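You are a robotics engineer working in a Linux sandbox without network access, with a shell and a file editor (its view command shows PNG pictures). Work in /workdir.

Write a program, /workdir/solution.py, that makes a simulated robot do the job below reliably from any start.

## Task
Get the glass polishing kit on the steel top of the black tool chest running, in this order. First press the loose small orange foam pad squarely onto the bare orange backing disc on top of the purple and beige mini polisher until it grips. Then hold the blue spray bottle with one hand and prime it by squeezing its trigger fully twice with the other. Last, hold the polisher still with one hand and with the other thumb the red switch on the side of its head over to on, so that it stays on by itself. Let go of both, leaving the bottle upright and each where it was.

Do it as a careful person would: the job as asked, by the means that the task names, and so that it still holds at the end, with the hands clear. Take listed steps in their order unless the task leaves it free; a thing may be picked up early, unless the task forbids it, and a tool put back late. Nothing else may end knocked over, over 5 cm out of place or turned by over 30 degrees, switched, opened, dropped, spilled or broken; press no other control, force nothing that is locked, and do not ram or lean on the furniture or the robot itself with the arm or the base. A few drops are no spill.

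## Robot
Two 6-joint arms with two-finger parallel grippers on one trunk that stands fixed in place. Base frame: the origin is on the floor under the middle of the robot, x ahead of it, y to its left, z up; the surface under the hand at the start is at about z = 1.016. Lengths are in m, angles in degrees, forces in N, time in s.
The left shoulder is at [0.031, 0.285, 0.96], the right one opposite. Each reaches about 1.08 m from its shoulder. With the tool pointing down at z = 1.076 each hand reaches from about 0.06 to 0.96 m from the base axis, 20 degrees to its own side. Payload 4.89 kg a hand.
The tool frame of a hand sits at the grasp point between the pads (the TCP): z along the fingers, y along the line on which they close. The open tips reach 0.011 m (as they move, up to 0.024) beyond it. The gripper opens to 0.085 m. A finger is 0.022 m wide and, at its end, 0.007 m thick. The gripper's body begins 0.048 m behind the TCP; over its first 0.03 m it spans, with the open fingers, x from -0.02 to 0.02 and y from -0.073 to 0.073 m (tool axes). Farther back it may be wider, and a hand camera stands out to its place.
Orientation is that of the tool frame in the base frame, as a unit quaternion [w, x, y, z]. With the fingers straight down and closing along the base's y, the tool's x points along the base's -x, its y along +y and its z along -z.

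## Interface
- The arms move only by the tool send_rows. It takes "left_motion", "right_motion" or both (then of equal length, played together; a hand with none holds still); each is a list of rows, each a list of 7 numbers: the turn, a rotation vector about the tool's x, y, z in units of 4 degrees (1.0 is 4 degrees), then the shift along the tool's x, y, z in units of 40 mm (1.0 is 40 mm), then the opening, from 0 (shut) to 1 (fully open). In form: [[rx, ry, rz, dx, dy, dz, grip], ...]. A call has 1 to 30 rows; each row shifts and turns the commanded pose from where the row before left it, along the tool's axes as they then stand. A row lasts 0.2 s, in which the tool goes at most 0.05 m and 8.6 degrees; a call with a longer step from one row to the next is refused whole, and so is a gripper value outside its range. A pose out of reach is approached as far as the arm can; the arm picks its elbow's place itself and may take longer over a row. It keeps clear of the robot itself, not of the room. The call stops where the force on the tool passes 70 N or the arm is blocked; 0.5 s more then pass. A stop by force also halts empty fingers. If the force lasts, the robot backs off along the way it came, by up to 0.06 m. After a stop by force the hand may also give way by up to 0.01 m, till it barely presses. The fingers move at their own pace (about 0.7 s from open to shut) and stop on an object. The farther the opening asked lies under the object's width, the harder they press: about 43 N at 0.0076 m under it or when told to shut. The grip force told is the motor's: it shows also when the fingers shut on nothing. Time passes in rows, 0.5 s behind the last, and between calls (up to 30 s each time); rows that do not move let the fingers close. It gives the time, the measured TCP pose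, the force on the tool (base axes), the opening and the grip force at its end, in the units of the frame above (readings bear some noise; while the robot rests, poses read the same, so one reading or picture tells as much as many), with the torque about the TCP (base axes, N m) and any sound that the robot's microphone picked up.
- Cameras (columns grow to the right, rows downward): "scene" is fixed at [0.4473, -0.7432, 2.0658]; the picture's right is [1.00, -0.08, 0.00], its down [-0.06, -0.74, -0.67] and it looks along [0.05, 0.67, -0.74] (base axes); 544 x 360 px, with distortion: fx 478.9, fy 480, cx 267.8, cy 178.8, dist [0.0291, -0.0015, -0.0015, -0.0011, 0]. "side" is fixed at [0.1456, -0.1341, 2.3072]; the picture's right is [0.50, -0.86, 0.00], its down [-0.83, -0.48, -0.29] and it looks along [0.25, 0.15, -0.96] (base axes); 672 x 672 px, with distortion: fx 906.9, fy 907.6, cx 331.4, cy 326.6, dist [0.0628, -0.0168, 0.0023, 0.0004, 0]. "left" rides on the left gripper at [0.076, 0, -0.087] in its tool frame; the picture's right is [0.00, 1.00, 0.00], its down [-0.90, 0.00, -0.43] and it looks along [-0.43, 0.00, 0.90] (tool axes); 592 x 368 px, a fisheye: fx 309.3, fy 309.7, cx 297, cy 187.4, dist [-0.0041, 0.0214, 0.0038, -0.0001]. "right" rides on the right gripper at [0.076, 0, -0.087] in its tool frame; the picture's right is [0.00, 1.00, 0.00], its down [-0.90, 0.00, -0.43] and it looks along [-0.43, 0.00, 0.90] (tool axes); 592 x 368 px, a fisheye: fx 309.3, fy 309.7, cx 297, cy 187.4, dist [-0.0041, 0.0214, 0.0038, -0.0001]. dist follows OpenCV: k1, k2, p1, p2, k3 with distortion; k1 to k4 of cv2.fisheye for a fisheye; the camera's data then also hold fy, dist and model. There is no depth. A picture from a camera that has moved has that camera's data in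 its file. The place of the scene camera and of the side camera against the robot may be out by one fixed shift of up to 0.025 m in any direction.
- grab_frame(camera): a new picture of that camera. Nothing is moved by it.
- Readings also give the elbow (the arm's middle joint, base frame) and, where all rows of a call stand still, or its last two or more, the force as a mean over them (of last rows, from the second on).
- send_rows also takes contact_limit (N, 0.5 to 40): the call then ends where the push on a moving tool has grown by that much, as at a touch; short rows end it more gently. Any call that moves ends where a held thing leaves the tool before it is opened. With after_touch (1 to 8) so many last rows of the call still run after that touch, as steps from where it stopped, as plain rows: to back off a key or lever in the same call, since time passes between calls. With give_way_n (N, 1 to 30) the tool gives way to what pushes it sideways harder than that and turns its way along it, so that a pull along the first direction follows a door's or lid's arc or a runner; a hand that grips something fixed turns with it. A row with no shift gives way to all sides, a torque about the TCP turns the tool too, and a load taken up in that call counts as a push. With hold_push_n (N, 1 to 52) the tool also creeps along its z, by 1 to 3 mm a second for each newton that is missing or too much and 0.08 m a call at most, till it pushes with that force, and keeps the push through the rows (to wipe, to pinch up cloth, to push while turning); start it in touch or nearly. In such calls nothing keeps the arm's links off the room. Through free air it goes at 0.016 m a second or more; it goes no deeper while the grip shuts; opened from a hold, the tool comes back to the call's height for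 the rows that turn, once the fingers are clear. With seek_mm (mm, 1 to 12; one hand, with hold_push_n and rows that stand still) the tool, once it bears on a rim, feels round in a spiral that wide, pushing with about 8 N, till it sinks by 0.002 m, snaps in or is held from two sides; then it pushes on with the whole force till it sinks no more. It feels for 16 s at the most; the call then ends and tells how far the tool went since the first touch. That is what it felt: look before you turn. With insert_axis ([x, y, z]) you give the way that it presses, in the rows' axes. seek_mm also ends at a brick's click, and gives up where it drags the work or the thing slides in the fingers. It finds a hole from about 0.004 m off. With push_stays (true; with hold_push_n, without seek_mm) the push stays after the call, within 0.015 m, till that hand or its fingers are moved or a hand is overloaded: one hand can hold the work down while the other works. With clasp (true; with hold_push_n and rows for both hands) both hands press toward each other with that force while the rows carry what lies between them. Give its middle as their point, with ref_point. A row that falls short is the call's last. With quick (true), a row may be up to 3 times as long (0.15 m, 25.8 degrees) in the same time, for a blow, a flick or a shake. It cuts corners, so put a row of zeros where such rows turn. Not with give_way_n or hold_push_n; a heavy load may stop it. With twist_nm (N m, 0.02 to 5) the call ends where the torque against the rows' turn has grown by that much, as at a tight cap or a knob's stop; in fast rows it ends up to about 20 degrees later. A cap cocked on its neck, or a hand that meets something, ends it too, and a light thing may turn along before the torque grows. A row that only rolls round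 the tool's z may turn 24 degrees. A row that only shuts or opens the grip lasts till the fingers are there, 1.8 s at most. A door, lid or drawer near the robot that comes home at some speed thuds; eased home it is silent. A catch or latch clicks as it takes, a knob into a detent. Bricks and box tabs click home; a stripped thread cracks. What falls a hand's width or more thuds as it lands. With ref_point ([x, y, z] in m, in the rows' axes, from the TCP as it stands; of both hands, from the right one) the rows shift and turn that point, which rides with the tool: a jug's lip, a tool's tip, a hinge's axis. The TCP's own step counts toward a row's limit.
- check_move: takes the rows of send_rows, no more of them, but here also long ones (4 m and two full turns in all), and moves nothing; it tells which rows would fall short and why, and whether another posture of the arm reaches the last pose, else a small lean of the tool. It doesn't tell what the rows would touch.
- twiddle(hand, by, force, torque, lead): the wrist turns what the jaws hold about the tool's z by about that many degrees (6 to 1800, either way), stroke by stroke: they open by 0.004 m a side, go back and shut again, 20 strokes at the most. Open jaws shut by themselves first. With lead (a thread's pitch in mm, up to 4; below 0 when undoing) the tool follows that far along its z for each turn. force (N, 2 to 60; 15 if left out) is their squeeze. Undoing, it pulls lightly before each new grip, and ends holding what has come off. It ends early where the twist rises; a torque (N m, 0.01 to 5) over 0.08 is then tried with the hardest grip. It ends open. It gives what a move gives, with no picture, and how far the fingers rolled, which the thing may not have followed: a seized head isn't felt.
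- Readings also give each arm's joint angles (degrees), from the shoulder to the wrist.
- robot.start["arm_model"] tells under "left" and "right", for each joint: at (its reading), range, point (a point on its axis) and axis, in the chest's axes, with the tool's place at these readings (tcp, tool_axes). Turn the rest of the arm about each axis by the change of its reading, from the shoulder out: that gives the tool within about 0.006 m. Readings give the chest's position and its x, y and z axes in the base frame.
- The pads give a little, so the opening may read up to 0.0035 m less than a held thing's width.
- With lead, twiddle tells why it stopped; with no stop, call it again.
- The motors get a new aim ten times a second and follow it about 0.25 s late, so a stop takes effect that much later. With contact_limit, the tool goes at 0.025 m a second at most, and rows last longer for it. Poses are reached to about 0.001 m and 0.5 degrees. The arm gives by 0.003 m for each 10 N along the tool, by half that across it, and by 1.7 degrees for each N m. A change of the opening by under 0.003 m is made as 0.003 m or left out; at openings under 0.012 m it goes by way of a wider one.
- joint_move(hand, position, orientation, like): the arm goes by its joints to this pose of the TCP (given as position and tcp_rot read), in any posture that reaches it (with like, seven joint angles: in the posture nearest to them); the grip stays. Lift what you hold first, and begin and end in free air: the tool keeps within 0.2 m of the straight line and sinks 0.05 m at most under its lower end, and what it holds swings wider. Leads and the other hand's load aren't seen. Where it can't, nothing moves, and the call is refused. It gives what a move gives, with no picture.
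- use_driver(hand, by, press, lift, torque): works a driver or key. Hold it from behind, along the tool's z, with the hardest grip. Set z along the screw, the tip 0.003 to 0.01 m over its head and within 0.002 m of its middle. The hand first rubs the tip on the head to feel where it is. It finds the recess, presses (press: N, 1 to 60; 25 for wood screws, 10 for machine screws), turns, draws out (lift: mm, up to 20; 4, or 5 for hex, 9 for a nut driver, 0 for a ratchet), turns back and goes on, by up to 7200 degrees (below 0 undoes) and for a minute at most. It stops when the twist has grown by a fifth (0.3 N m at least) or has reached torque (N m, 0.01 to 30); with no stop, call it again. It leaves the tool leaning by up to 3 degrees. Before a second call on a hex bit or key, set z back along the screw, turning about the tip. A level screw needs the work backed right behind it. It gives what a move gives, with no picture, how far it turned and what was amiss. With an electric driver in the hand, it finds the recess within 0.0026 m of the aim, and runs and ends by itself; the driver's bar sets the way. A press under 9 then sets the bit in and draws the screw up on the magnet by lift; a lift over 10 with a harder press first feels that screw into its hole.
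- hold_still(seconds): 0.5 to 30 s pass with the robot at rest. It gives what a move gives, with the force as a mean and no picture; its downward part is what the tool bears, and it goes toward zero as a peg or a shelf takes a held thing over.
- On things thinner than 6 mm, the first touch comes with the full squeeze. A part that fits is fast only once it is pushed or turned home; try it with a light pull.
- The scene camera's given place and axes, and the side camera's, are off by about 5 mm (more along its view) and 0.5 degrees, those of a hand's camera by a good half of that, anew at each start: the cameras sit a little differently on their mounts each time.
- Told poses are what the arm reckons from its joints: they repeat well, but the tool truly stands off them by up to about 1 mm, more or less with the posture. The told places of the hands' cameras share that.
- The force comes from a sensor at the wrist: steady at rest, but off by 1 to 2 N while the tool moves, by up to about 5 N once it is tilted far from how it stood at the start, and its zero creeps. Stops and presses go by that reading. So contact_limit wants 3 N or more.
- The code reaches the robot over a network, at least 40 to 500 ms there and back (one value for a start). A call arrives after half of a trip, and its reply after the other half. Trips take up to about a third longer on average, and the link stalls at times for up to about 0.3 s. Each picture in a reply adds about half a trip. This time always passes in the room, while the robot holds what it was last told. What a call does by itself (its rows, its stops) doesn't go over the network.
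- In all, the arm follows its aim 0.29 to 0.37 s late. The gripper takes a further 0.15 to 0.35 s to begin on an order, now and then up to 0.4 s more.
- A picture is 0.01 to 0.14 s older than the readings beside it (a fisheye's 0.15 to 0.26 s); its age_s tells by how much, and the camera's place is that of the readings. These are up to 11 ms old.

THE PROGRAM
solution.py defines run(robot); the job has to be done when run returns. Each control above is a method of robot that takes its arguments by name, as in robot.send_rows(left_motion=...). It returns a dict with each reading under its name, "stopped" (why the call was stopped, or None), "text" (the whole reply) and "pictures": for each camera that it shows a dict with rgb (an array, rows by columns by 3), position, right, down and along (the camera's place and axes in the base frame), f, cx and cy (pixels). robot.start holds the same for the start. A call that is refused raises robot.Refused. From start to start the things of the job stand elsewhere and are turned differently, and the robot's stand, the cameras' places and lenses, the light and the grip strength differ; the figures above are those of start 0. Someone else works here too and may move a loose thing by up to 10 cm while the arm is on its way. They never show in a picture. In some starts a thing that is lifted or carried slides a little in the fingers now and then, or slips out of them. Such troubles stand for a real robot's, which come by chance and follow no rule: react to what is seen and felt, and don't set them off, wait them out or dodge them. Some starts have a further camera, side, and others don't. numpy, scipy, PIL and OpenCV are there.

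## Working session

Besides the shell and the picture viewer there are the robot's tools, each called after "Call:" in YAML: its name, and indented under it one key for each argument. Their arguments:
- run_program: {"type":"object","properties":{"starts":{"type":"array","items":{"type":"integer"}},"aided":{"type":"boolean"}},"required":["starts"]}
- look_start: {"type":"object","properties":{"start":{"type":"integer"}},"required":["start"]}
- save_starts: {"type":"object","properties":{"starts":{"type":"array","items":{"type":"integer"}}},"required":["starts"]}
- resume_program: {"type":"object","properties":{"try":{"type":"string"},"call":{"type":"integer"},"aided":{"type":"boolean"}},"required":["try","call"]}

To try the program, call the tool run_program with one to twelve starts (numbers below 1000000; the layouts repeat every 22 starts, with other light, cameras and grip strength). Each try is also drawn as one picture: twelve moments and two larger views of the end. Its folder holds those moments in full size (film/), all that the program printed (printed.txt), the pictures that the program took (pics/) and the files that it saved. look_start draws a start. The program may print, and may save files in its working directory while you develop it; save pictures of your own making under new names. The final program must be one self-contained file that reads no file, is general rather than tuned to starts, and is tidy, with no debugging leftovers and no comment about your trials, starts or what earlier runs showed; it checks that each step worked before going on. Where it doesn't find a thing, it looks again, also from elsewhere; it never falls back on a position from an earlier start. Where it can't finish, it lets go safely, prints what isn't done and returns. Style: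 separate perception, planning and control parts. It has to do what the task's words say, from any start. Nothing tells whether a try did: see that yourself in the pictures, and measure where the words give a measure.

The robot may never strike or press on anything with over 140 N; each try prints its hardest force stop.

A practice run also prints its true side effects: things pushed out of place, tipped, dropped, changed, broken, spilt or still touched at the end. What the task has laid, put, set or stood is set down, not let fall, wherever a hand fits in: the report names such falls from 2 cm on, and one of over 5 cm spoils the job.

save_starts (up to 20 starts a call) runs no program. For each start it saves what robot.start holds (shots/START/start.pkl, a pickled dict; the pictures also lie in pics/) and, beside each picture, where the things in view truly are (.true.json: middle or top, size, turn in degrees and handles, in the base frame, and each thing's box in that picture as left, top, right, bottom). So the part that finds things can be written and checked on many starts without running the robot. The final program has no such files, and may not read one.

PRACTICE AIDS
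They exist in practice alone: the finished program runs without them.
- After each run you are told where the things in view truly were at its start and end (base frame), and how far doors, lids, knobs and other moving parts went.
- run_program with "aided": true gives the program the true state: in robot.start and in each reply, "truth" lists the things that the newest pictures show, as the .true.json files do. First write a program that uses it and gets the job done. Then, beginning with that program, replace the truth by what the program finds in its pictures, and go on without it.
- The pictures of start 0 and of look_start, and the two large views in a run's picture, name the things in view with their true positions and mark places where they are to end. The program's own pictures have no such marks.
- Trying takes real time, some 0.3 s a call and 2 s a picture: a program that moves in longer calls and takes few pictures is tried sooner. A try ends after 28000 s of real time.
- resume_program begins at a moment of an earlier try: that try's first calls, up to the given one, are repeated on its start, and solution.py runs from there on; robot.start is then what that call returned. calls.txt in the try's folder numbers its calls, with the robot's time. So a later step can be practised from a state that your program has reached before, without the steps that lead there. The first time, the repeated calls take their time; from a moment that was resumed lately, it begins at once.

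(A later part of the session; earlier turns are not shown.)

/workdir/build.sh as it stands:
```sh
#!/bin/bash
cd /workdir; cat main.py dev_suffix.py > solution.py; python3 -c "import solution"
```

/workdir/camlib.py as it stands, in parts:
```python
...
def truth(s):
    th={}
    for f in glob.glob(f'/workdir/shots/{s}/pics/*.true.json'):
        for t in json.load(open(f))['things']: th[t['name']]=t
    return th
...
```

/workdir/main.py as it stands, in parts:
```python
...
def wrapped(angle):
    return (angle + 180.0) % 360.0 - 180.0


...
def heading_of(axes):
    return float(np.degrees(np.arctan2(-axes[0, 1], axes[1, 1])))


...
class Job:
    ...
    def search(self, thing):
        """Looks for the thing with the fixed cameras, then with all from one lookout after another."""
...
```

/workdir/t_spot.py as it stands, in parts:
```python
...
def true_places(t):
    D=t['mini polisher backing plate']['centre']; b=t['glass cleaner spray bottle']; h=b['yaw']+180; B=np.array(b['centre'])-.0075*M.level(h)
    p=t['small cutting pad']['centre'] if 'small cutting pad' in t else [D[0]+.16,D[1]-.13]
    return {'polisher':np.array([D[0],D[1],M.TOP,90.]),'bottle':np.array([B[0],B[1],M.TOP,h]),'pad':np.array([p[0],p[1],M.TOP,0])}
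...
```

```bash
cd /workdir && ./build.sh && for s in 22003 22005 22016 22008; do echo "== $s"; awk '/switch_on/{p=1} p' runs/013_start$s/log.txt | cut -c1-215 | sed 's/switch_on>//; s/>attain>go//; s/stopped in row/row/'; done
```

```text
== 22003
#65 t113.4 hold>close_in right n14  p[ 0.6483 -0.0265  1.1684] f[ 0.  -0.2 -0.3] w0.0851 g0.1  
#66 t114.8 hold>close_in right n3  p[ 0.6482 -0.0257  1.1708] f[ 0.5 -0.6 -0.6] w0.0851 g0.1  
   SEE #67 right polisher/3 seen[ 0.6463 -0.1186  1.0156 90.4187] shown[1.   1.   0.84] -> [ 0.6487 -0.1212  1.0162 90.333 ] sd[0.4 0.5 0.6 0.4] cam[ 2.7  2.7 -0.6]
#68 t116.9 hold right n3  p[ 0.6482 -0.0266  1.1664] f[ 0.7 -0.5  0.2] w0.0851 g0.1  
#69 t122.4 hold right n24 {'contact_limit': 5.0} p[ 0.6492 -0.0368  1.0565] f[-0.2  0.   0.3] w0.0851 g0.0  
#70 t123.9 hold right n1  p[ 0.6489 -0.0368  1.057 ] f[-2.8 -0.8  7. ] w0.0621 g26.3  
#71 t128.7 aim_at left n17  p[ 0.5518 -0.1387  1.0881] f[ 0.7 -0.1  0. ] w0.0851 g0.1  
   SEE #72 left polisher/1 seen[ 0.6469 -0.1241  1.0145 87.8571] shown[1.] -> [ 0.6483 -0.121   1.016  89.7892] sd[1.6 1.5 0.6 1.7] cam[1.9 1.7 1.1]
#73 t131.1 thumb_switch left n1  p[ 0.5515 -0.1388  1.0883] f[ 0.8 -0.4  0.1] w0.0000 g23.2  
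#74 t132.4 thumb_switch left n3  p[ 0.5685 -0.138   1.059 ] f[ 0.3 -0.4  0.6] w0.0000 g23.5  
#75 t133.7 thumb_switch left n3  p[ 0.5684 -0.1367  1.0571] f[ 0.9 -0.7  0.5] w0.0000 g23.4  
#76 t135.9 thumb_switch left n7 {'contact_limit': 10.0} p[ 0.5784 -0.1372  1.057 ] f[ 1.  -0.7  0.1] w0.0000 g23.2  
#77 t137.2 thumb_switch left n3 {'contact_limit': 10.0} p[ 0.5794 -0.137   1.0569] f[ 0.1 -2.3  0.1] w0.0000 g23.2  
#78 t138.5 thumb_switch left n3 {'contact_limit': 10.0} p[ 0.5809 -0.1371  1.0569] f[-1.2 -3.9  0.2] w0.0000 g23.3  
#79 t139.8 thumb_switch left n3 {'contact_limit': 10.0} p[ 0.5824 -0.1375  1.0567] f[-0.7 -3.4  0.5] w0.0000 g23.5  
#80 t141.1 thumb_switch left n3 {'contact_limit': 10.0} p[ 0.5835 -0.1375  1.0566] f[-1.8 -4.1  0.5] w0.0000 g23.2  
#81 t142.5 thumb_switch left n3 {'contact_limit': 10.0} p[ 0.5853 -0.1376  1.057 ] f[-1.1 -3.8  0.5] w0.0000 g23.6  
#82 t143.9 thumb_switch left n3 {'contact_limit': 10.0} p[ 0.5874 -0.138   1.0572] f[-0.2 -4.9  0.8] w0.0000 g23.3  
#83 t145.7 thumb_switch left n5  p[ 0.5662 -0.136   1.0573] f[ 0.8 -0.6  0.5] w0.0000 g23.7  ['click']
#84 t147.0 thumb_switch>reach left n3  p[ 0.5519 -0.1375  1.0872] f[ 0.3 -0.1 -0.2] w0.0000 g23.4  
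#85 t148.9 thumb_switch left n1  p[ 0.5519 -0.1375  1.0872] f[ 0.5 -0.2  0. ] w0.0851 g0.1  
   LAMP False [ 0.6466 -0.1229  1.0149 89.7892]
#87 t150.5 aim_at left n3  p[ 0.5513 -0.1365  1.0873] f[ 0.8 -0.3  0.4] w0.0851 g0.1  
   SEE #88 left polisher/1 seen[ 0.6454 -0.1244  1.0148 87.2354] shown[1.] -> [ 0.6481 -0.121   1.0159 89.4796] sd[1.5 1.4 0.6 1.6] cam[1.9 1.7 1.2]
#89 t153.1 thumb_switch left n1  p[ 0.552  -0.1368  1.0874] f[ 0.5 -0.3  0.3] w0.0000 g23.2  
#90 t154.4 thumb_switch left n3  p[ 0.5678 -0.133   1.0569] f[ 0.3 -0.8  0.5] w0.0000 g23.4  
#91 t156.5 thumb_switch left n7 {'contact_limit': 10.0} p[ 0.5775 -0.1332  1.0571] f[ 0.6 -0.3  0.3] w0.0000 g23.5  
#92 t157.9 thumb_switch left n3 {'contact_limit': 10.0} p[ 0.5794 -0.1337  1.0572] f[-0.4 -0.4  0.5] w0.0000 g23.3  
#93 t159.2 thumb_switch left n3 {'contact_limit': 10.0} p[ 0.5802 -0.1338  1.0574] f[-1.6 -2.7  0.4] w0.0000 g23.5  
#94 t160.5 thumb_switch left n3 {'contact_limit': 10.0} p[ 0.5822 -0.1333  1.0575] f[-0.7 -1.1  0.4] w0.0000 g23.2  ['click']
#95 t162.0 thumb_switch left n4  p[ 0.566  -0.1329  1.057 ] f[ 0.6 -0.7  0.2] w0.0000 g23.6  
#96 t163.3 thumb_switch>reach left n3  p[ 0.5516 -0.1367  1.0873] f[ 0.9 -0.6 -0.2] w0.0000 g23.4  
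#97 t165.1 thumb_switch left n1  p[ 0.5515 -0.1367  1.0873] f[ 1.1 -0.3 -0.5] w0.0851 g0.0  
   LAMP True [ 0.6463 -0.1229  1.0148 89.4796]
#99 t166.8 release right n1  p[ 0.6486 -0.0366  1.0563] f[ 0.9 -0.2 -0.4] w0.0851 g0.1  
#100 t169.2 release right n8  p[ 0.6479 -0.0267  1.1714] f[ 0.5  0.2 -1. ] w0.0851 g0.1  
   LAMP True [ 0.6463 -0.1229  1.0148 89.4796]
#102 t174.0 withdraw>go left n17  p[0.3604 0.33   1.3274] f[0.5 0.2 0.1] w0.0851 g0.1  
#103 t177.5 withdraw>go right n14  p[ 0.3587 -0.2791  1.3062] f[ 0.1 -0.2 -1. ] w0.0851 g0.0  
== 22005
#62 t105.9 hold>close_in right n14  p[0.6007 0.0358 1.1684] f[0.8 0.2 0.2] w0.0851 g0.1  
   SEE #63 right polisher/3 seen[ 0.5987 -0.0687  1.0104 90.4332] shown[1. 1. 0.] -> [ 0.6002 -0.0685  1.0158 89.956 ] sd[0.6 0.5 0.6 0.5] cam[-1.7  2.2 -4.8]
#64 t107.6 hold right n3  p[0.5994 0.0356 1.1633] f[ 0.8 -0.4  0.7] w0.0851 g0.1  
#65 t113.2 hold right n24 {'contact_limit': 5.0} p[0.5992 0.0163 1.0551] f[ 0.6 -0.2  0.5] w0.0851 g0.0  
#66 t114.7 hold right n1  p[0.599  0.0163 1.0555] f[-4.3 -0.8  3.4] w0.0633 g41.0  
#67 t119.2 aim_at left n16  p[ 0.5031 -0.0856  1.0887] f[-1.1 -0.1 -0.3] w0.0851 g0.1  
#68 t120.5 aim_at left n3  p[ 0.5041 -0.0851  1.0868] f[-1.1 -0.5  0. ] w0.0851 g0.1  
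   SEE #69 left polisher/1 seen[ 0.5944 -0.07    1.0156 89.3399] shown[1.] -> [ 0.5995 -0.0691  1.0157 90.2708] sd[1.6 1.4 0.6 1.6] cam[0.  1.8 3. ]
#70 t123.0 thumb_switch left n1  p[ 0.505  -0.0855  1.0868] f[-1.1 -0.3 -0.3] w0.0000 g30.3  
#71 t124.3 thumb_switch left n3  p[ 0.5206 -0.0861  1.0572] f[-0.9 -0.3 -0.1] w0.0000 g29.9  
#72 t126.6 thumb_switch left n8 {'contact_limit': 10.0} p[ 0.5299 -0.0865  1.0573] f[-2.1 -2.4  0. ] w0.0000 g29.3  
#73 t128.0 thumb_switch left n3 {'contact_limit': 10.0} p[ 0.5312 -0.0869  1.0574] f[-3.7 -4.  -0.1] w0.0000 g29.7  
#74 t129.3 thumb_switch left n3 {'contact_limit': 10.0} p[ 0.5325 -0.0874  1.0574] f[-3.3 -4.5 -0.4] w0.0000 g29.2  
#75 t130.6 thumb_switch left n3 {'contact_limit': 10.0} p[ 0.5342 -0.0873  1.0574] f[-3.2 -4.7 -0.2] w0.0000 g29.7  
#76 t131.9 thumb_switch left n3 {'contact_limit': 10.0} p[ 0.5359 -0.0871  1.0572] f[-2.3 -6.4 -0.6] w0.0000 g29.9  ['click']
#77 t133.4 thumb_switch left n4  p[ 0.5183 -0.0861  1.0569] f[-0.6 -0.6 -0.1] w0.0000 g30.2  ['click']
#78 t134.7 thumb_switch>reach left n3  p[ 0.5044 -0.0847  1.0868] f[-0.9 -0.4 -0.6] w0.0000 g29.6  
#79 t136.5 thumb_switch left n1  p[ 0.5043 -0.0848  1.0867] f[-1.1 -0.7 -0.7] w0.0851 g0.0  
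   LAMP False [ 0.5961 -0.0691  1.0152 90.2708]
#81 t138.0 aim_at left n3  p[ 0.5042 -0.0857  1.0868] f[-0.8 -0.3 -0.3] w0.0851 g0.1  
   SEE #82 left polisher/1 seen[ 0.5952 -0.0704  1.0154 88.3886] shown[1.] -> [ 0.5994 -0.0692  1.0157 90.0536] sd[1.5 1.4 0.6 1.5] cam[0.1 1.8 3. ]
#83 t140.2 thumb_switch left n1  p[ 0.5041 -0.0857  1.0868] f[-0.8 -0.3 -0.3] w0.0000 g33.7  
#84 t141.6 thumb_switch left n3  p[ 0.5198 -0.0827  1.0572] f[-1.6 -0.4  0.5] w0.0000 g32.9  
#85 t143.9 thumb_switch left n8 {'contact_limit': 10.0} p[ 0.5292 -0.0833  1.0568] f[-2.1 -1.5 -0.3] w0.0000 g33.1  
#86 t145.2 thumb_switch left n3 {'contact_limit': 10.0} p[ 0.5306 -0.0835  1.0572] f[-3.7 -3.6  0.9] w0.0000 g33.1  
#87 t146.5 thumb_switch left n3 {'contact_limit': 10.0} p[ 0.5323 -0.0827  1.0571] f[-2.8 -1.3 -0.3] w0.0000 g32.7  ['click']
#88 t148.1 thumb_switch left n4  p[ 0.518  -0.0826  1.0569] f[-0.7 -0.4  0.1] w0.0000 g33.1  
#89 t149.4 thumb_switch>reach left n3  p[ 0.5029 -0.0861  1.0869] f[-1.2 -0.4 -0.4] w0.0000 g32.9  
#90 t151.3 thumb_switch left n1  p[ 0.503  -0.0861  1.0867] f[-1.2 -0.5 -0.4] w0.0851 g0.1  
   LAMP True [ 0.5959 -0.0693  1.0152 90.0536]
#92 t152.8 release right n1  p[0.599  0.0163 1.0553] f[ 0.7 -0.6  0.5] w0.0851 g0.1  
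#93 t155.1 release right n8  p[0.5996 0.0361 1.1684] f[0.8 0.3 0.1] w0.0851 g0.1  
   LAMP True [ 0.5959 -0.0693  1.0152 90.0536]
#95 t159.7 withdraw>go left n17  p[0.3606 0.3296 1.3265] f[0.4 0.  0.2] w0.0851 g0.0  
#96 t163.3 withdraw>go right n14  p[ 0.3595 -0.2798  1.3069] f[0.5 0.2 0.3] w0.0851 g0.1  
== 22016
#63 t112.0 hold>close_in right n14  p[0.5846 0.0847 1.1686] f[ 0.2 -0.5  0.9] w0.0846 g0.0  
   SEE #64 right polisher/3 seen[ 0.6009 -0.0224  1.0207 89.0749] shown[0.9  1.   0.42] -> [ 0.6002 -0.0216  1.0159 89.4606] sd[0.6 0.5 0.6 0.5] cam[2.  0.2 4.1]
#65 t113.8 hold right n3  p[0.5855 0.0836 1.1642] f[-0.5 -0.6 -0.1] w0.0846 g0.1  
#66 t119.5 hold right n25 {'contact_limit': 5.0} p[0.6002 0.0653 1.0563] f[ 1.  -0.5  0.3] w0.0846 g0.0  
#67 t121.1 hold right n1  p[0.5998 0.065  1.057 ] f[-2.9 -1.6  1.5] w0.0612 g33.7  
#68 t125.6 aim_at left n16  p[ 0.5067 -0.0308  1.0938] f[-0.3  1.1  0.2] w0.0850 g0.0  
   SEE #69 left polisher/1 seen[ 0.5981 -0.0217  1.0168 86.8506] shown[1.] -> [ 0.599  -0.0204  1.0158 88.0983] sd[1.6 1.5 0.6 1.6] cam[ 1.  -0.5  2.6]
#70 t127.6 thumb_switch left n1  p[ 0.5064 -0.0308  1.0941] f[-0.2  1.4  0.1] w0.0000 g27.4  
#71 t129.0 thumb_switch left n3  p[ 0.5195 -0.0313  1.0606] f[0.1 0.9 0. ] w0.0000 g27.3  
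#72 t131.2 thumb_switch left n7 {'contact_limit': 10.0} p[ 0.5296 -0.031   1.0611] f[-0.4  1.2  0.3] w0.0000 g27.0  
#73 t132.6 thumb_switch left n3 {'contact_limit': 10.0} p[ 0.5302 -0.0311  1.0612] f[-0.3  1.4  0.1] w0.0000 g26.5  
#74 t133.9 thumb_switch left n3 {'contact_limit': 10.0} p[ 0.532  -0.0316  1.0613] f[-0.7 -0.3  0. ] w0.0000 g27.4  
#75 t135.3 thumb_switch left n3 {'contact_limit': 10.0} p[ 0.5335 -0.0328  1.0616] f[-1.9 -2.6 -0.1] w0.0000 g27.2  
#76 t136.7 thumb_switch left n3 {'contact_limit': 10.0} p[ 0.5347 -0.033   1.0609] f[-1.9 -2.8  0.7] w0.0000 g27.4  
#77 t138.1 thumb_switch left n3 {'contact_limit': 10.0} p[ 0.536  -0.0328  1.061 ] f[-3.2 -5.  -0.9] w0.0000 g27.4  
#78 t139.4 thumb_switch left n3 {'contact_limit': 10.0} p[ 0.5379 -0.0334  1.0609] f[-1.  -4.9  0.1] w0.0000 g26.6  ['click']
#79 t141.2 thumb_switch left n5  p[ 0.5169 -0.0307  1.0612] f[0.3 0.8 0.1] w0.0000 g26.5  ['click']
#80 t142.6 thumb_switch>reach left n3  p[ 0.5068 -0.0302  1.0937] f[ 0.3  1.  -0.5] w0.0000 g26.9  
#81 t144.6 thumb_switch left n1  p[ 0.5065 -0.03    1.0939] f[ 0.4  0.9 -0.3] w0.0850 g0.0  
   LAMP False [ 0.5969 -0.021   1.0175 88.0983]
#83 t146.1 aim_at left n3  p[ 0.5064 -0.0276  1.0937] f[ 0.6  1.  -0.3] w0.0850 g0.1  
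   SEE #84 left polisher/1 seen[ 0.5961 -0.0221  1.0177 85.4568] shown[1.] -> [ 0.599  -0.0204  1.0158 87.6444] sd[1.5 1.4 0.6 1.4] cam[ 1.  -0.4  2.6]
#85 t148.5 thumb_switch left n1  p[ 0.5062 -0.0274  1.0938] f[ 0.   1.1 -0.2] w0.0000 g30.9  
#86 t149.8 thumb_switch left n3  p[ 0.5193 -0.027   1.0608] f[-0.1  1.1  0.3] w0.0000 g30.2  
#87 t152.2 thumb_switch left n8 {'contact_limit': 10.0} p[ 0.5293 -0.0274  1.0612] f[ 0.   1.3 -0.3] w0.0000 g31.1  
#88 t153.6 thumb_switch left n3 {'contact_limit': 10.0} p[ 0.5304 -0.0281  1.0612] f[ 0.1  1.2 -0.5] w0.0000 g31.0  
#89 t155.0 thumb_switch left n3 {'contact_limit': 10.0} p[ 0.532  -0.0282  1.0616] f[-1.8  1.  -0.3] w0.0000 g30.5  
#90 t156.3 thumb_switch left n3 {'contact_limit': 10.0} p[ 0.5342 -0.0282  1.0615] f[-0.5  1.2 -0.3] w0.0000 g30.6  ['click']
#91 t157.9 thumb_switch left n4  p[ 0.5174 -0.0272  1.061 ] f[ 0.9  0.7 -0.4] w0.0000 g30.7  
#92 t159.3 thumb_switch>reach left n3  p[ 0.5061 -0.0276  1.0938] f[ 0.3  1.5 -0.7] w0.0000 g30.4  
#93 t161.3 thumb_switch left n1  p[ 0.5069 -0.0272  1.094 ] f[ 0.4  1.6 -0.9] w0.0850 g0.0  
   LAMP True [ 0.5968 -0.021   1.0175 87.6444]
#95 t162.8 release right n1  p[0.6001 0.0649 1.0566] f[ 1.1 -0.2 -0.4] w0.0850 g0.0  
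#96 t165.2 release right n8  p[0.5848 0.0845 1.1687] f[0.1 0.1 0.1] w0.0850 g0.1  
   LAMP True [ 0.5968 -0.021   1.0175 87.6444]
#98 t169.2 withdraw>go left n14  p[0.3596 0.33   1.3261] f[-0.3  0.5  0. ] w0.0850 g0.0  
#99 t172.8 withdraw>go right n14  p[ 0.3598 -0.2791  1.3052] f[ 0.6 -0.4  0.7] w0.0850 g0.1  
== 22008
#60 t103.1 hold>close_in right n14  p[ 0.6499 -0.0133  1.1691] f[ 0.1 -0.8 -0.6] w0.0848 g0.2  
   SEE #61 right polisher/3 seen[ 0.6507 -0.1188  1.0168 90.1966] shown[1. 1. 0.] -> [ 0.6508 -0.119   1.0162 89.9653] sd[0.6 0.6 0.6 0.5] cam[-0.2 -0.8  1.1]
#62 t104.8 hold right n3  p[ 0.65   -0.0143  1.1644] f[ 0.6 -0.2 -0.6] w0.0848 g0.0  
#63 t110.2 hold right n24 {'contact_limit': 5.0} p[ 0.6501 -0.0336  1.0558] f[ 0.4 -0.2 -0.1] w0.0848 g0.0  
#64 t111.7 hold right n1  p[ 0.6497 -0.0335  1.0558] f[-2.8 -1.3  0.6] w0.0634 g34.6  
#65 t115.8 aim_at left n16  p[ 0.5608 -0.1235  1.0942] f[ 0.2  2.  -0.2] w0.0851 g0.0  
   SEE #66 left polisher/1 seen[ 0.6495 -0.1228  1.0139 87.632 ] shown[1.] -> [ 0.6502 -0.1198  1.0159 89.8421] sd[1.5 1.5 0.6 1.6] cam[1.5 1.7 0.6]
#67 t118.1 thumb_switch left n1  p[ 0.5607 -0.1235  1.0942] f[ 0.1  1.9 -0.2] w0.0000 g26.3  
#68 t119.4 thumb_switch left n3  p[ 0.5717 -0.1301  1.0613] f[0.3 1.8 0.1] w0.0000 g26.0  
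#69 t121.7 thumb_switch left n8 {'contact_limit': 10.0} p[ 0.5821 -0.1303  1.0615] f[-0.8  1.7 -0.1] w0.0000 g25.8  
#70 t123.0 thumb_switch left n3 {'contact_limit': 10.0} p[ 0.5838 -0.1305  1.0617] f[ 0.1  2.  -0.2] w0.0000 g26.2  ['click']
#71 t124.5 thumb_switch left n4  p[ 0.5701 -0.1304  1.0616] f[ 0.1  1.9 -0.2] w0.0000 g26.4  
#72 t125.8 thumb_switch>reach left n3  p[ 0.5611 -0.1232  1.0946] f[ 0.4  1.4 -0.4] w0.0000 g26.1  
#73 t127.5 thumb_switch left n1  p[ 0.561  -0.1233  1.0946] f[ 0.5  1.5 -0.4] w0.0851 g0.0  
   LAMP True [ 0.6485 -0.1209  1.0147 89.8421]
#75 t129.1 release right n1  p[ 0.6501 -0.0336  1.0562] f[ 0.6 -1.4 -0.7] w0.0851 g0.0  
#76 t131.4 release right n8  p[ 0.6493 -0.0143  1.1693] f[ 0.  -0.6 -0.8] w0.0851 g0.0  
   LAMP True [ 0.6485 -0.1209  1.0147 89.8421]
#78 t135.3 withdraw>go left n15  p[0.3598 0.3295 1.3258] f[-0.3  0.2 -0.3] w0.0851 g0.1  
#79 t138.8 withdraw>go right n14  p[ 0.3593 -0.2809  1.3056] f[ 0.7 -0.2 -0.4] w0.0851 g0.0  
```

```bash
cd /workdir && cat > t_sw.py <<'E'
import glob,re,os,json,sys,numpy as np
from data import *
import main as M
for r in sorted(sum((glob.glob(a) for a in sys.argv[1:]),[])):
    f=r+'/log.txt'
    if not os.path.exists(f): continue
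    s=int(r.split('start')[-1]); T=true_places(C.truth(s%22))['polisher']
    L=[l for l in open(f) if 'thumb_switch' in l or 'LAMP' in l]
    if not L: continue
    side=re.search(r' (left|right) n',L[0])[1]
    j=json.load(open(sorted(glob.glob(r+'/pics/*_%s.json'%side))[-1])); j=j.get('camera',j)
    ri,do,al=(np.array(j[k]) for k in('right','down','along'))
    R=np.c_[-0.9027*do-0.4303*al,ri,-0.4303*do+0.9027*al]
    skew=M.wrapped(M.heading_of(R)); dip=np.degrees(np.arcsin(-R[2,2]))
    out=[];cur=[]
    for l in L:
        if 'LAMP' in l:
            if cur:
                p0=np.array(re.search(r'p\[([^\]]*)\]',cur[0])[1].split(),float); p1=np.array(re.search(r'p\[([^\]]*)\]',cur[-1])[1].split(),float)
                F=np.array([re.search(r'f\[([^\]]*)\]',c)[1].split() for c in cur],float)
                c=[1e3*(p0+R@[-.011,k,.024]-T[:3]) for k in(.007,-.007)]
                out.append('corners y %.1f %.1f z %.1f  depth %.1f n%d Fy %.1f Fx %.1f %s'%(c[0][1],c[1][1],c[0][2],1e3*max((p1+R@[-.011,k,.024]-T[:3])[0] for k in(.007,-.007)),len(cur),np.ptp(F[:,1]),np.ptp(F[:,0]),l.split()[1]))
            cur=[]
        elif 'contact_limit' in l: cur.append(l)
    print(r[5:],side,'skew %.0f dip %.0f'%(skew,dip),' | '.join(out))
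E
python3 t_sw.py 'runs/010_*' 'runs/013_*'
```

```text
010_start1005 right skew 14 dip 55 corners y 4.7 -8.9 z 30.4  depth -41.6 n8 Fy 1.7 Fx 2.4 True
010_start12345 right skew 16 dip 55 corners y 2.5 -11.0 z 31.1  depth -38.7 n3 Fy 0.3 Fx 0.5 True
010_start2010 right skew 15 dip 55 corners y 3.6 -9.9 z 30.9  depth -43.7 n4 Fy 0.6 Fx 1.1 True
010_start3021 right skew 15 dip 55 corners y 4.3 -9.2 z 30.6  depth -41.1 n2 Fy 0.3 Fx 0.4 True
010_start4038 right skew 15 dip 55 corners y 2.9 -10.6 z 30.8  depth -43.2 n3 Fy 0.7 Fx 0.2 True
010_start5007 right skew 15 dip 55 corners y 2.9 -10.7 z 30.1  depth -41.0 n3 Fy 0.5 Fx 0.5 True
010_start54321 right skew 15 dip 55 corners y 5.1 -8.4 z 30.5  depth -42.1 n3 Fy 0.7 Fx 1.5 True
010_start6012 right skew 15 dip 55 corners y 3.3 -10.2 z 31.8  depth -41.8 n2 Fy 0.9 Fx 0.0 True
010_start7777 right skew 14 dip 55 corners y 5.2 -8.4 z 31.4  depth -41.9 n4 Fy 0.6 Fx 1.4 True
010_start8080 right skew 15 dip 55 corners y 3.5 -10.1 z 30.5  depth -38.0 n3 Fy 0.4 Fx 1.2 True
010_start9119 right skew 15 dip 55 corners y 5.7 -7.9 z 31.0  depth -40.6 n3 Fy 1.1 Fx 1.2 True
013_start22000 left skew -15 dip 55 corners y -8.5 -22.0 z 28.9  depth -40.7 n3 Fy 0.4 Fx 0.6 True
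013_start22002 left skew -15 dip 48 corners y -8.7 -22.2 z 31.9  depth -40.4 n3 Fy 0.6 Fx 1.2 True
013_start22003 left skew -0 dip 48 corners y -10.3 -24.3 z 30.5  depth -38.3 n7 Fy 4.2 Fx 2.8 False | corners y -6.3 -20.3 z 30.6  depth -43.5 n4 Fy 2.4 Fx 2.2 True
013_start22005 left skew 0 dip 48 corners y -9.4 -23.4 z 30.7  depth -39.9 n5 Fy 4.0 Fx 1.6 False | corners y -6.2 -20.2 z 30.2  depth -43.5 n3 Fy 2.3 Fx 1.6 True
013_start22006 right skew 14 dip 55 corners y 7.8 -5.8 z 31.3  depth -39.0 n18 Fy 2.8 Fx 10.0 True
013_start22007 left skew -15 dip 55 corners y -8.9 -22.4 z 30.4  depth -42.5 n2 Fy 0.0 Fx 0.5 True
013_start22008 left skew -15 dip 55 corners y -9.5 -23.0 z 32.1  depth -42.4 n2 Fy 0.3 Fx 0.9 True
013_start22010 left skew -15 dip 55 corners y -8.2 -21.8 z 31.5  depth -43.6 n1 Fy 0.0 Fx 0.0 True
013_start22011 left skew -0 dip 48 corners y -8.6 -22.6 z 31.4  depth -45.0 n2 Fy 0.0 Fx 0.6 True
013_start22015 left skew -15 dip 48 corners y -6.8 -20.3 z 30.7  depth -40.0 n5 Fy 1.2 Fx 1.5 True
013_start22016 left skew -10 dip 55 corners y -8.1 -21.9 z 31.9  depth -38.4 n7 Fy 6.4 Fx 2.9 False | corners y -4.5 -18.3 z 32.0  depth -42.1 n4 Fy 0.3 Fx 1.9 True
013_start22020 left skew -1 dip 48 corners y -9.7 -23.7 z 31.2  depth -37.9 n7 Fy 4.2 Fx 2.2 False | corners y -6.8 -20.8 z 31.4  depth -43.8 n3 Fy 0.2 Fx 0.3 True
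```

```bash
cd /workdir && for s in 22006; do echo "== $s"; awk '/switch_on/{p=1} p' runs/013_start$s/log.txt | cut -c1-215 | sed 's/switch_on>//; s/>attain>go//; s/stopped in row/row/'; done
```

```text
== 22006
#67 t116.5 hold>close_in left n20  p[0.7198 0.0865 1.1671] f[-0.4  0.2  0.6] w0.0851 g0.0  
   SEE #68 left polisher/3 seen[ 0.7001 -0.0214  1.0135 90.9023] shown[0.84 0.85 0.  ] -> [ 0.7006 -0.0192  1.016  89.6488] sd[0.5 0.5 0.6 0.4] cam[ 0.1  1.9 -0.2]
#69 t118.2 hold left n3  p[0.718  0.0865 1.1619] f[0.  0.5 0.8] w0.0851 g0.1  
#70 t123.8 hold left n24 {'contact_limit': 5.0} p[0.7019 0.0675 1.0548] f[-0.4  0.4  0.9] w0.0851 g0.0  
#71 t125.1 hold left n1  p[0.7016 0.0675 1.0553] f[ 0.4 -1.1  0.4] w0.0652 g36.1  
#72 t128.2 aim_at right n12  p[ 0.6113 -0.0321  1.0931] f[-0.7  1.7 -1.5] w0.0848 g0.0  
   SEE #73 right polisher/1 seen[ 0.701  -0.0219  1.0168 87.3363] shown[1.] -> [ 0.7017 -0.0194  1.0159 89.0644] sd[1.4 1.2 0.6 1.5] cam[ 1.2 -0.4  1.6]
#74 t130.2 thumb_switch right n1  p[ 0.6117 -0.0321  1.0935] f[-0.3  1.8 -1.3] w0.0000 g28.8  
#75 t131.5 thumb_switch right n3  p[ 0.6236 -0.0251  1.0608] f[-0.5  2.  -1.1] w0.0000 g28.9  
#76 t133.9 thumb_switch right n8 {'contact_limit': 10.0} p[ 0.6337 -0.0246  1.0607] f[-0.9  1.7 -1.7] w0.0000 g28.9  
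#77 t135.2 thumb_switch right n3 {'contact_limit': 10.0} p[ 0.6346 -0.0251  1.0608] f[-2.   1.3 -1. ] w0.0000 g29.0  
#78 t136.6 thumb_switch right n3 {'contact_limit': 10.0} p[ 0.6355 -0.025   1.061 ] f[-4.4  1.2 -0.6] w0.0000 g29.1  
#79 t137.9 thumb_switch right n3 {'contact_limit': 10.0} p[ 0.6363 -0.0251  1.0612] f[-4.5  1.3 -0.6] w0.0000 g29.2  
#80 t139.2 thumb_switch right n3 {'contact_limit': 10.0} p[ 0.6374 -0.025   1.0611] f[-7.2 -0.1  0.2] w0.0000 g29.0  
#81 t140.5 thumb_switch right n3 {'contact_limit': 10.0} p[ 0.6384 -0.0254  1.0608] f[-8.7 -0.5 -0.6] w0.0000 g28.7  
#82 t141.8 thumb_switch right n3 {'contact_limit': 10.0} p[ 0.6398 -0.0253  1.0611] f[-9.9 -0.9 -0.4] w0.0000 g29.3  
#83 t143.6 thumb_switch right n5  p[ 0.6217 -0.0253  1.0611] f[ 0.7  1.8 -0.7] w0.0000 g28.3  
#84 t144.9 thumb_switch>reach right n3  p[ 0.6115 -0.0314  1.0936] f[ 0.   2.3 -1.3] w0.0000 g28.5  
#85 t146.8 thumb_switch right n1  p[ 0.6116 -0.0312  1.0936] f[-0.2  2.1 -1.1] w0.0851 g0.1  
#86 t148.1 aim_at right n3  p[ 0.6113 -0.0303  1.0935] f[-0.5  1.8 -1.1] w0.0851 g0.1  
   SEE #87 right polisher/1 seen[ 0.7019 -0.0225  1.017  87.6101] shown[1.] -> [ 0.7021 -0.0198  1.0159 88.903 ] sd[1.3 1.1 0.6 1.4] cam[ 1.2 -0.5  1.6]
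#88 t150.3 thumb_switch right n1  p[ 0.6115 -0.0311  1.0933] f[ 0.1  1.3 -1.4] w0.0000 g29.0  
#89 t151.6 thumb_switch right n3  p[ 0.6239 -0.0228  1.0612] f[-0.5  1.5 -0.7] w0.0000 g28.9  
#90 t153.7 thumb_switch right n7 {'contact_limit': 10.0} p[ 0.6334 -0.0219  1.0608] f[-1.3  1.6 -1.1] w0.0000 g28.9  
#91 t155.0 thumb_switch right n3 {'contact_limit': 10.0} p[ 0.6354 -0.0228  1.0611] f[-0.5  1.9 -0.7] w0.0000 g28.9  
#92 t156.4 thumb_switch right n3 {'contact_limit': 10.0} p[ 0.6363 -0.0227  1.0611] f[-3.1  1.4 -0.8] w0.0000 g29.3  
#93 t157.7 thumb_switch right n3 {'contact_limit': 10.0} p[ 0.637  -0.0227  1.0611] f[-5.4  0.8 -0.4] w0.0000 g28.6  
#94 t159.0 thumb_switch right n3 {'contact_limit': 10.0} p[ 0.6382 -0.0229  1.061 ] f[-7.2 -0.3 -0.5] w0.0000 g28.8  
#95 t160.3 thumb_switch right n3 {'contact_limit': 10.0} p[ 0.6388 -0.023   1.0611] f[-8.3 -0.7 -1. ] w0.0000 g28.8  
#96 t161.6 thumb_switch right n3 {'contact_limit': 10.0} p[ 0.6401 -0.0232  1.0612] f[-10.5  -0.9  -1.1] w0.0000 g28.7  
#97 t163.4 thumb_switch right n5  p[ 0.622  -0.0224  1.0613] f[ 0.2  1.6 -0.9] w0.0000 g28.9  
#98 t164.7 thumb_switch>reach right n3  p[ 0.611  -0.0309  1.0941] f[-0.4  2.  -1.1] w0.0000 g28.7  
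#99 t166.4 thumb_switch right n1  p[ 0.6111 -0.0307  1.094 ] f[-0.5  2.1 -1.2] w0.0851 g0.1  
#100 t167.8 aim_at right n3  p[ 0.6111 -0.0308  1.094 ] f[-0.2  2.2 -1. ] w0.0851 g0.0  
   SEE #101 right polisher/1 seen[ 0.7017 -0.022   1.0172 88.2722] shown[1.] -> [ 0.7022 -0.0199  1.0159 88.8478] sd[1.2 1.1 0.6 1.3] cam[ 1.2 -0.5  1.6]
#102 t170.0 thumb_switch right n1  p[ 0.6111 -0.0306  1.094 ] f[-0.2  2.2 -1.3] w0.0000 g27.3  
#103 t171.3 thumb_switch right n3  p[ 0.6238 -0.0284  1.0615] f[-0.8  1.9 -0.6] w0.0000 g26.7  
#104 t173.7 thumb_switch right n8 {'contact_limit': 10.0} p[ 0.634  -0.0279  1.0614] f[-0.9  1.6 -0.9] w0.0000 g26.6  
#105 t175.0 thumb_switch right n3 {'contact_limit': 10.0} p[ 0.6349 -0.0288  1.0613] f[-0.5  1.4 -0.7] w0.0000 g27.6  
#106 t176.3 thumb_switch right n3 {'contact_limit': 10.0} p[ 0.6365 -0.0289  1.0617] f[-3.3  0.2 -0.5] w0.0000 g26.9  
#107 t177.6 thumb_switch right n3 {'contact_limit': 10.0} p[ 0.6372 -0.0291  1.0616] f[-4.8  0.2 -0.7] w0.0000 g27.0  ['click']
#108 t179.1 thumb_switch right n4  p[ 0.6217 -0.0283  1.0616] f[ 0.   1.3 -1.3] w0.0000 g27.2  
#109 t180.5 thumb_switch>reach right n3  p[ 0.6111 -0.0313  1.0939] f[ 0.2  1.8 -0.9] w0.0000 g26.5  
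#110 t182.4 thumb_switch right n1  p[ 0.6112 -0.0312  1.0939] f[ 0.2  1.7 -1. ] w0.0851 g0.1  
   LAMP True [ 0.7014 -0.0214  1.0171 88.8478]
#112 t183.9 release left n1  p[0.702  0.0674 1.0549] f[-0.1  0.7  0.9] w0.0851 g0.1  
#113 t186.2 release left n8  p[0.718  0.0871 1.1669] f[-0.2  0.2  0.1] w0.0851 g0.1  
   LAMP True [ 0.7014 -0.0214  1.0171 88.8478]
#115 t189.6 withdraw>go right n12  p[ 0.3607 -0.2796  1.3069] f[-0.2  0.2 -0.3] w0.0851 g0.1  
#116 t194.7 withdraw>go left n20  p[0.3596 0.3293 1.3255] f[0.1 0.1 0.3] w0.0851 g0.0  
```

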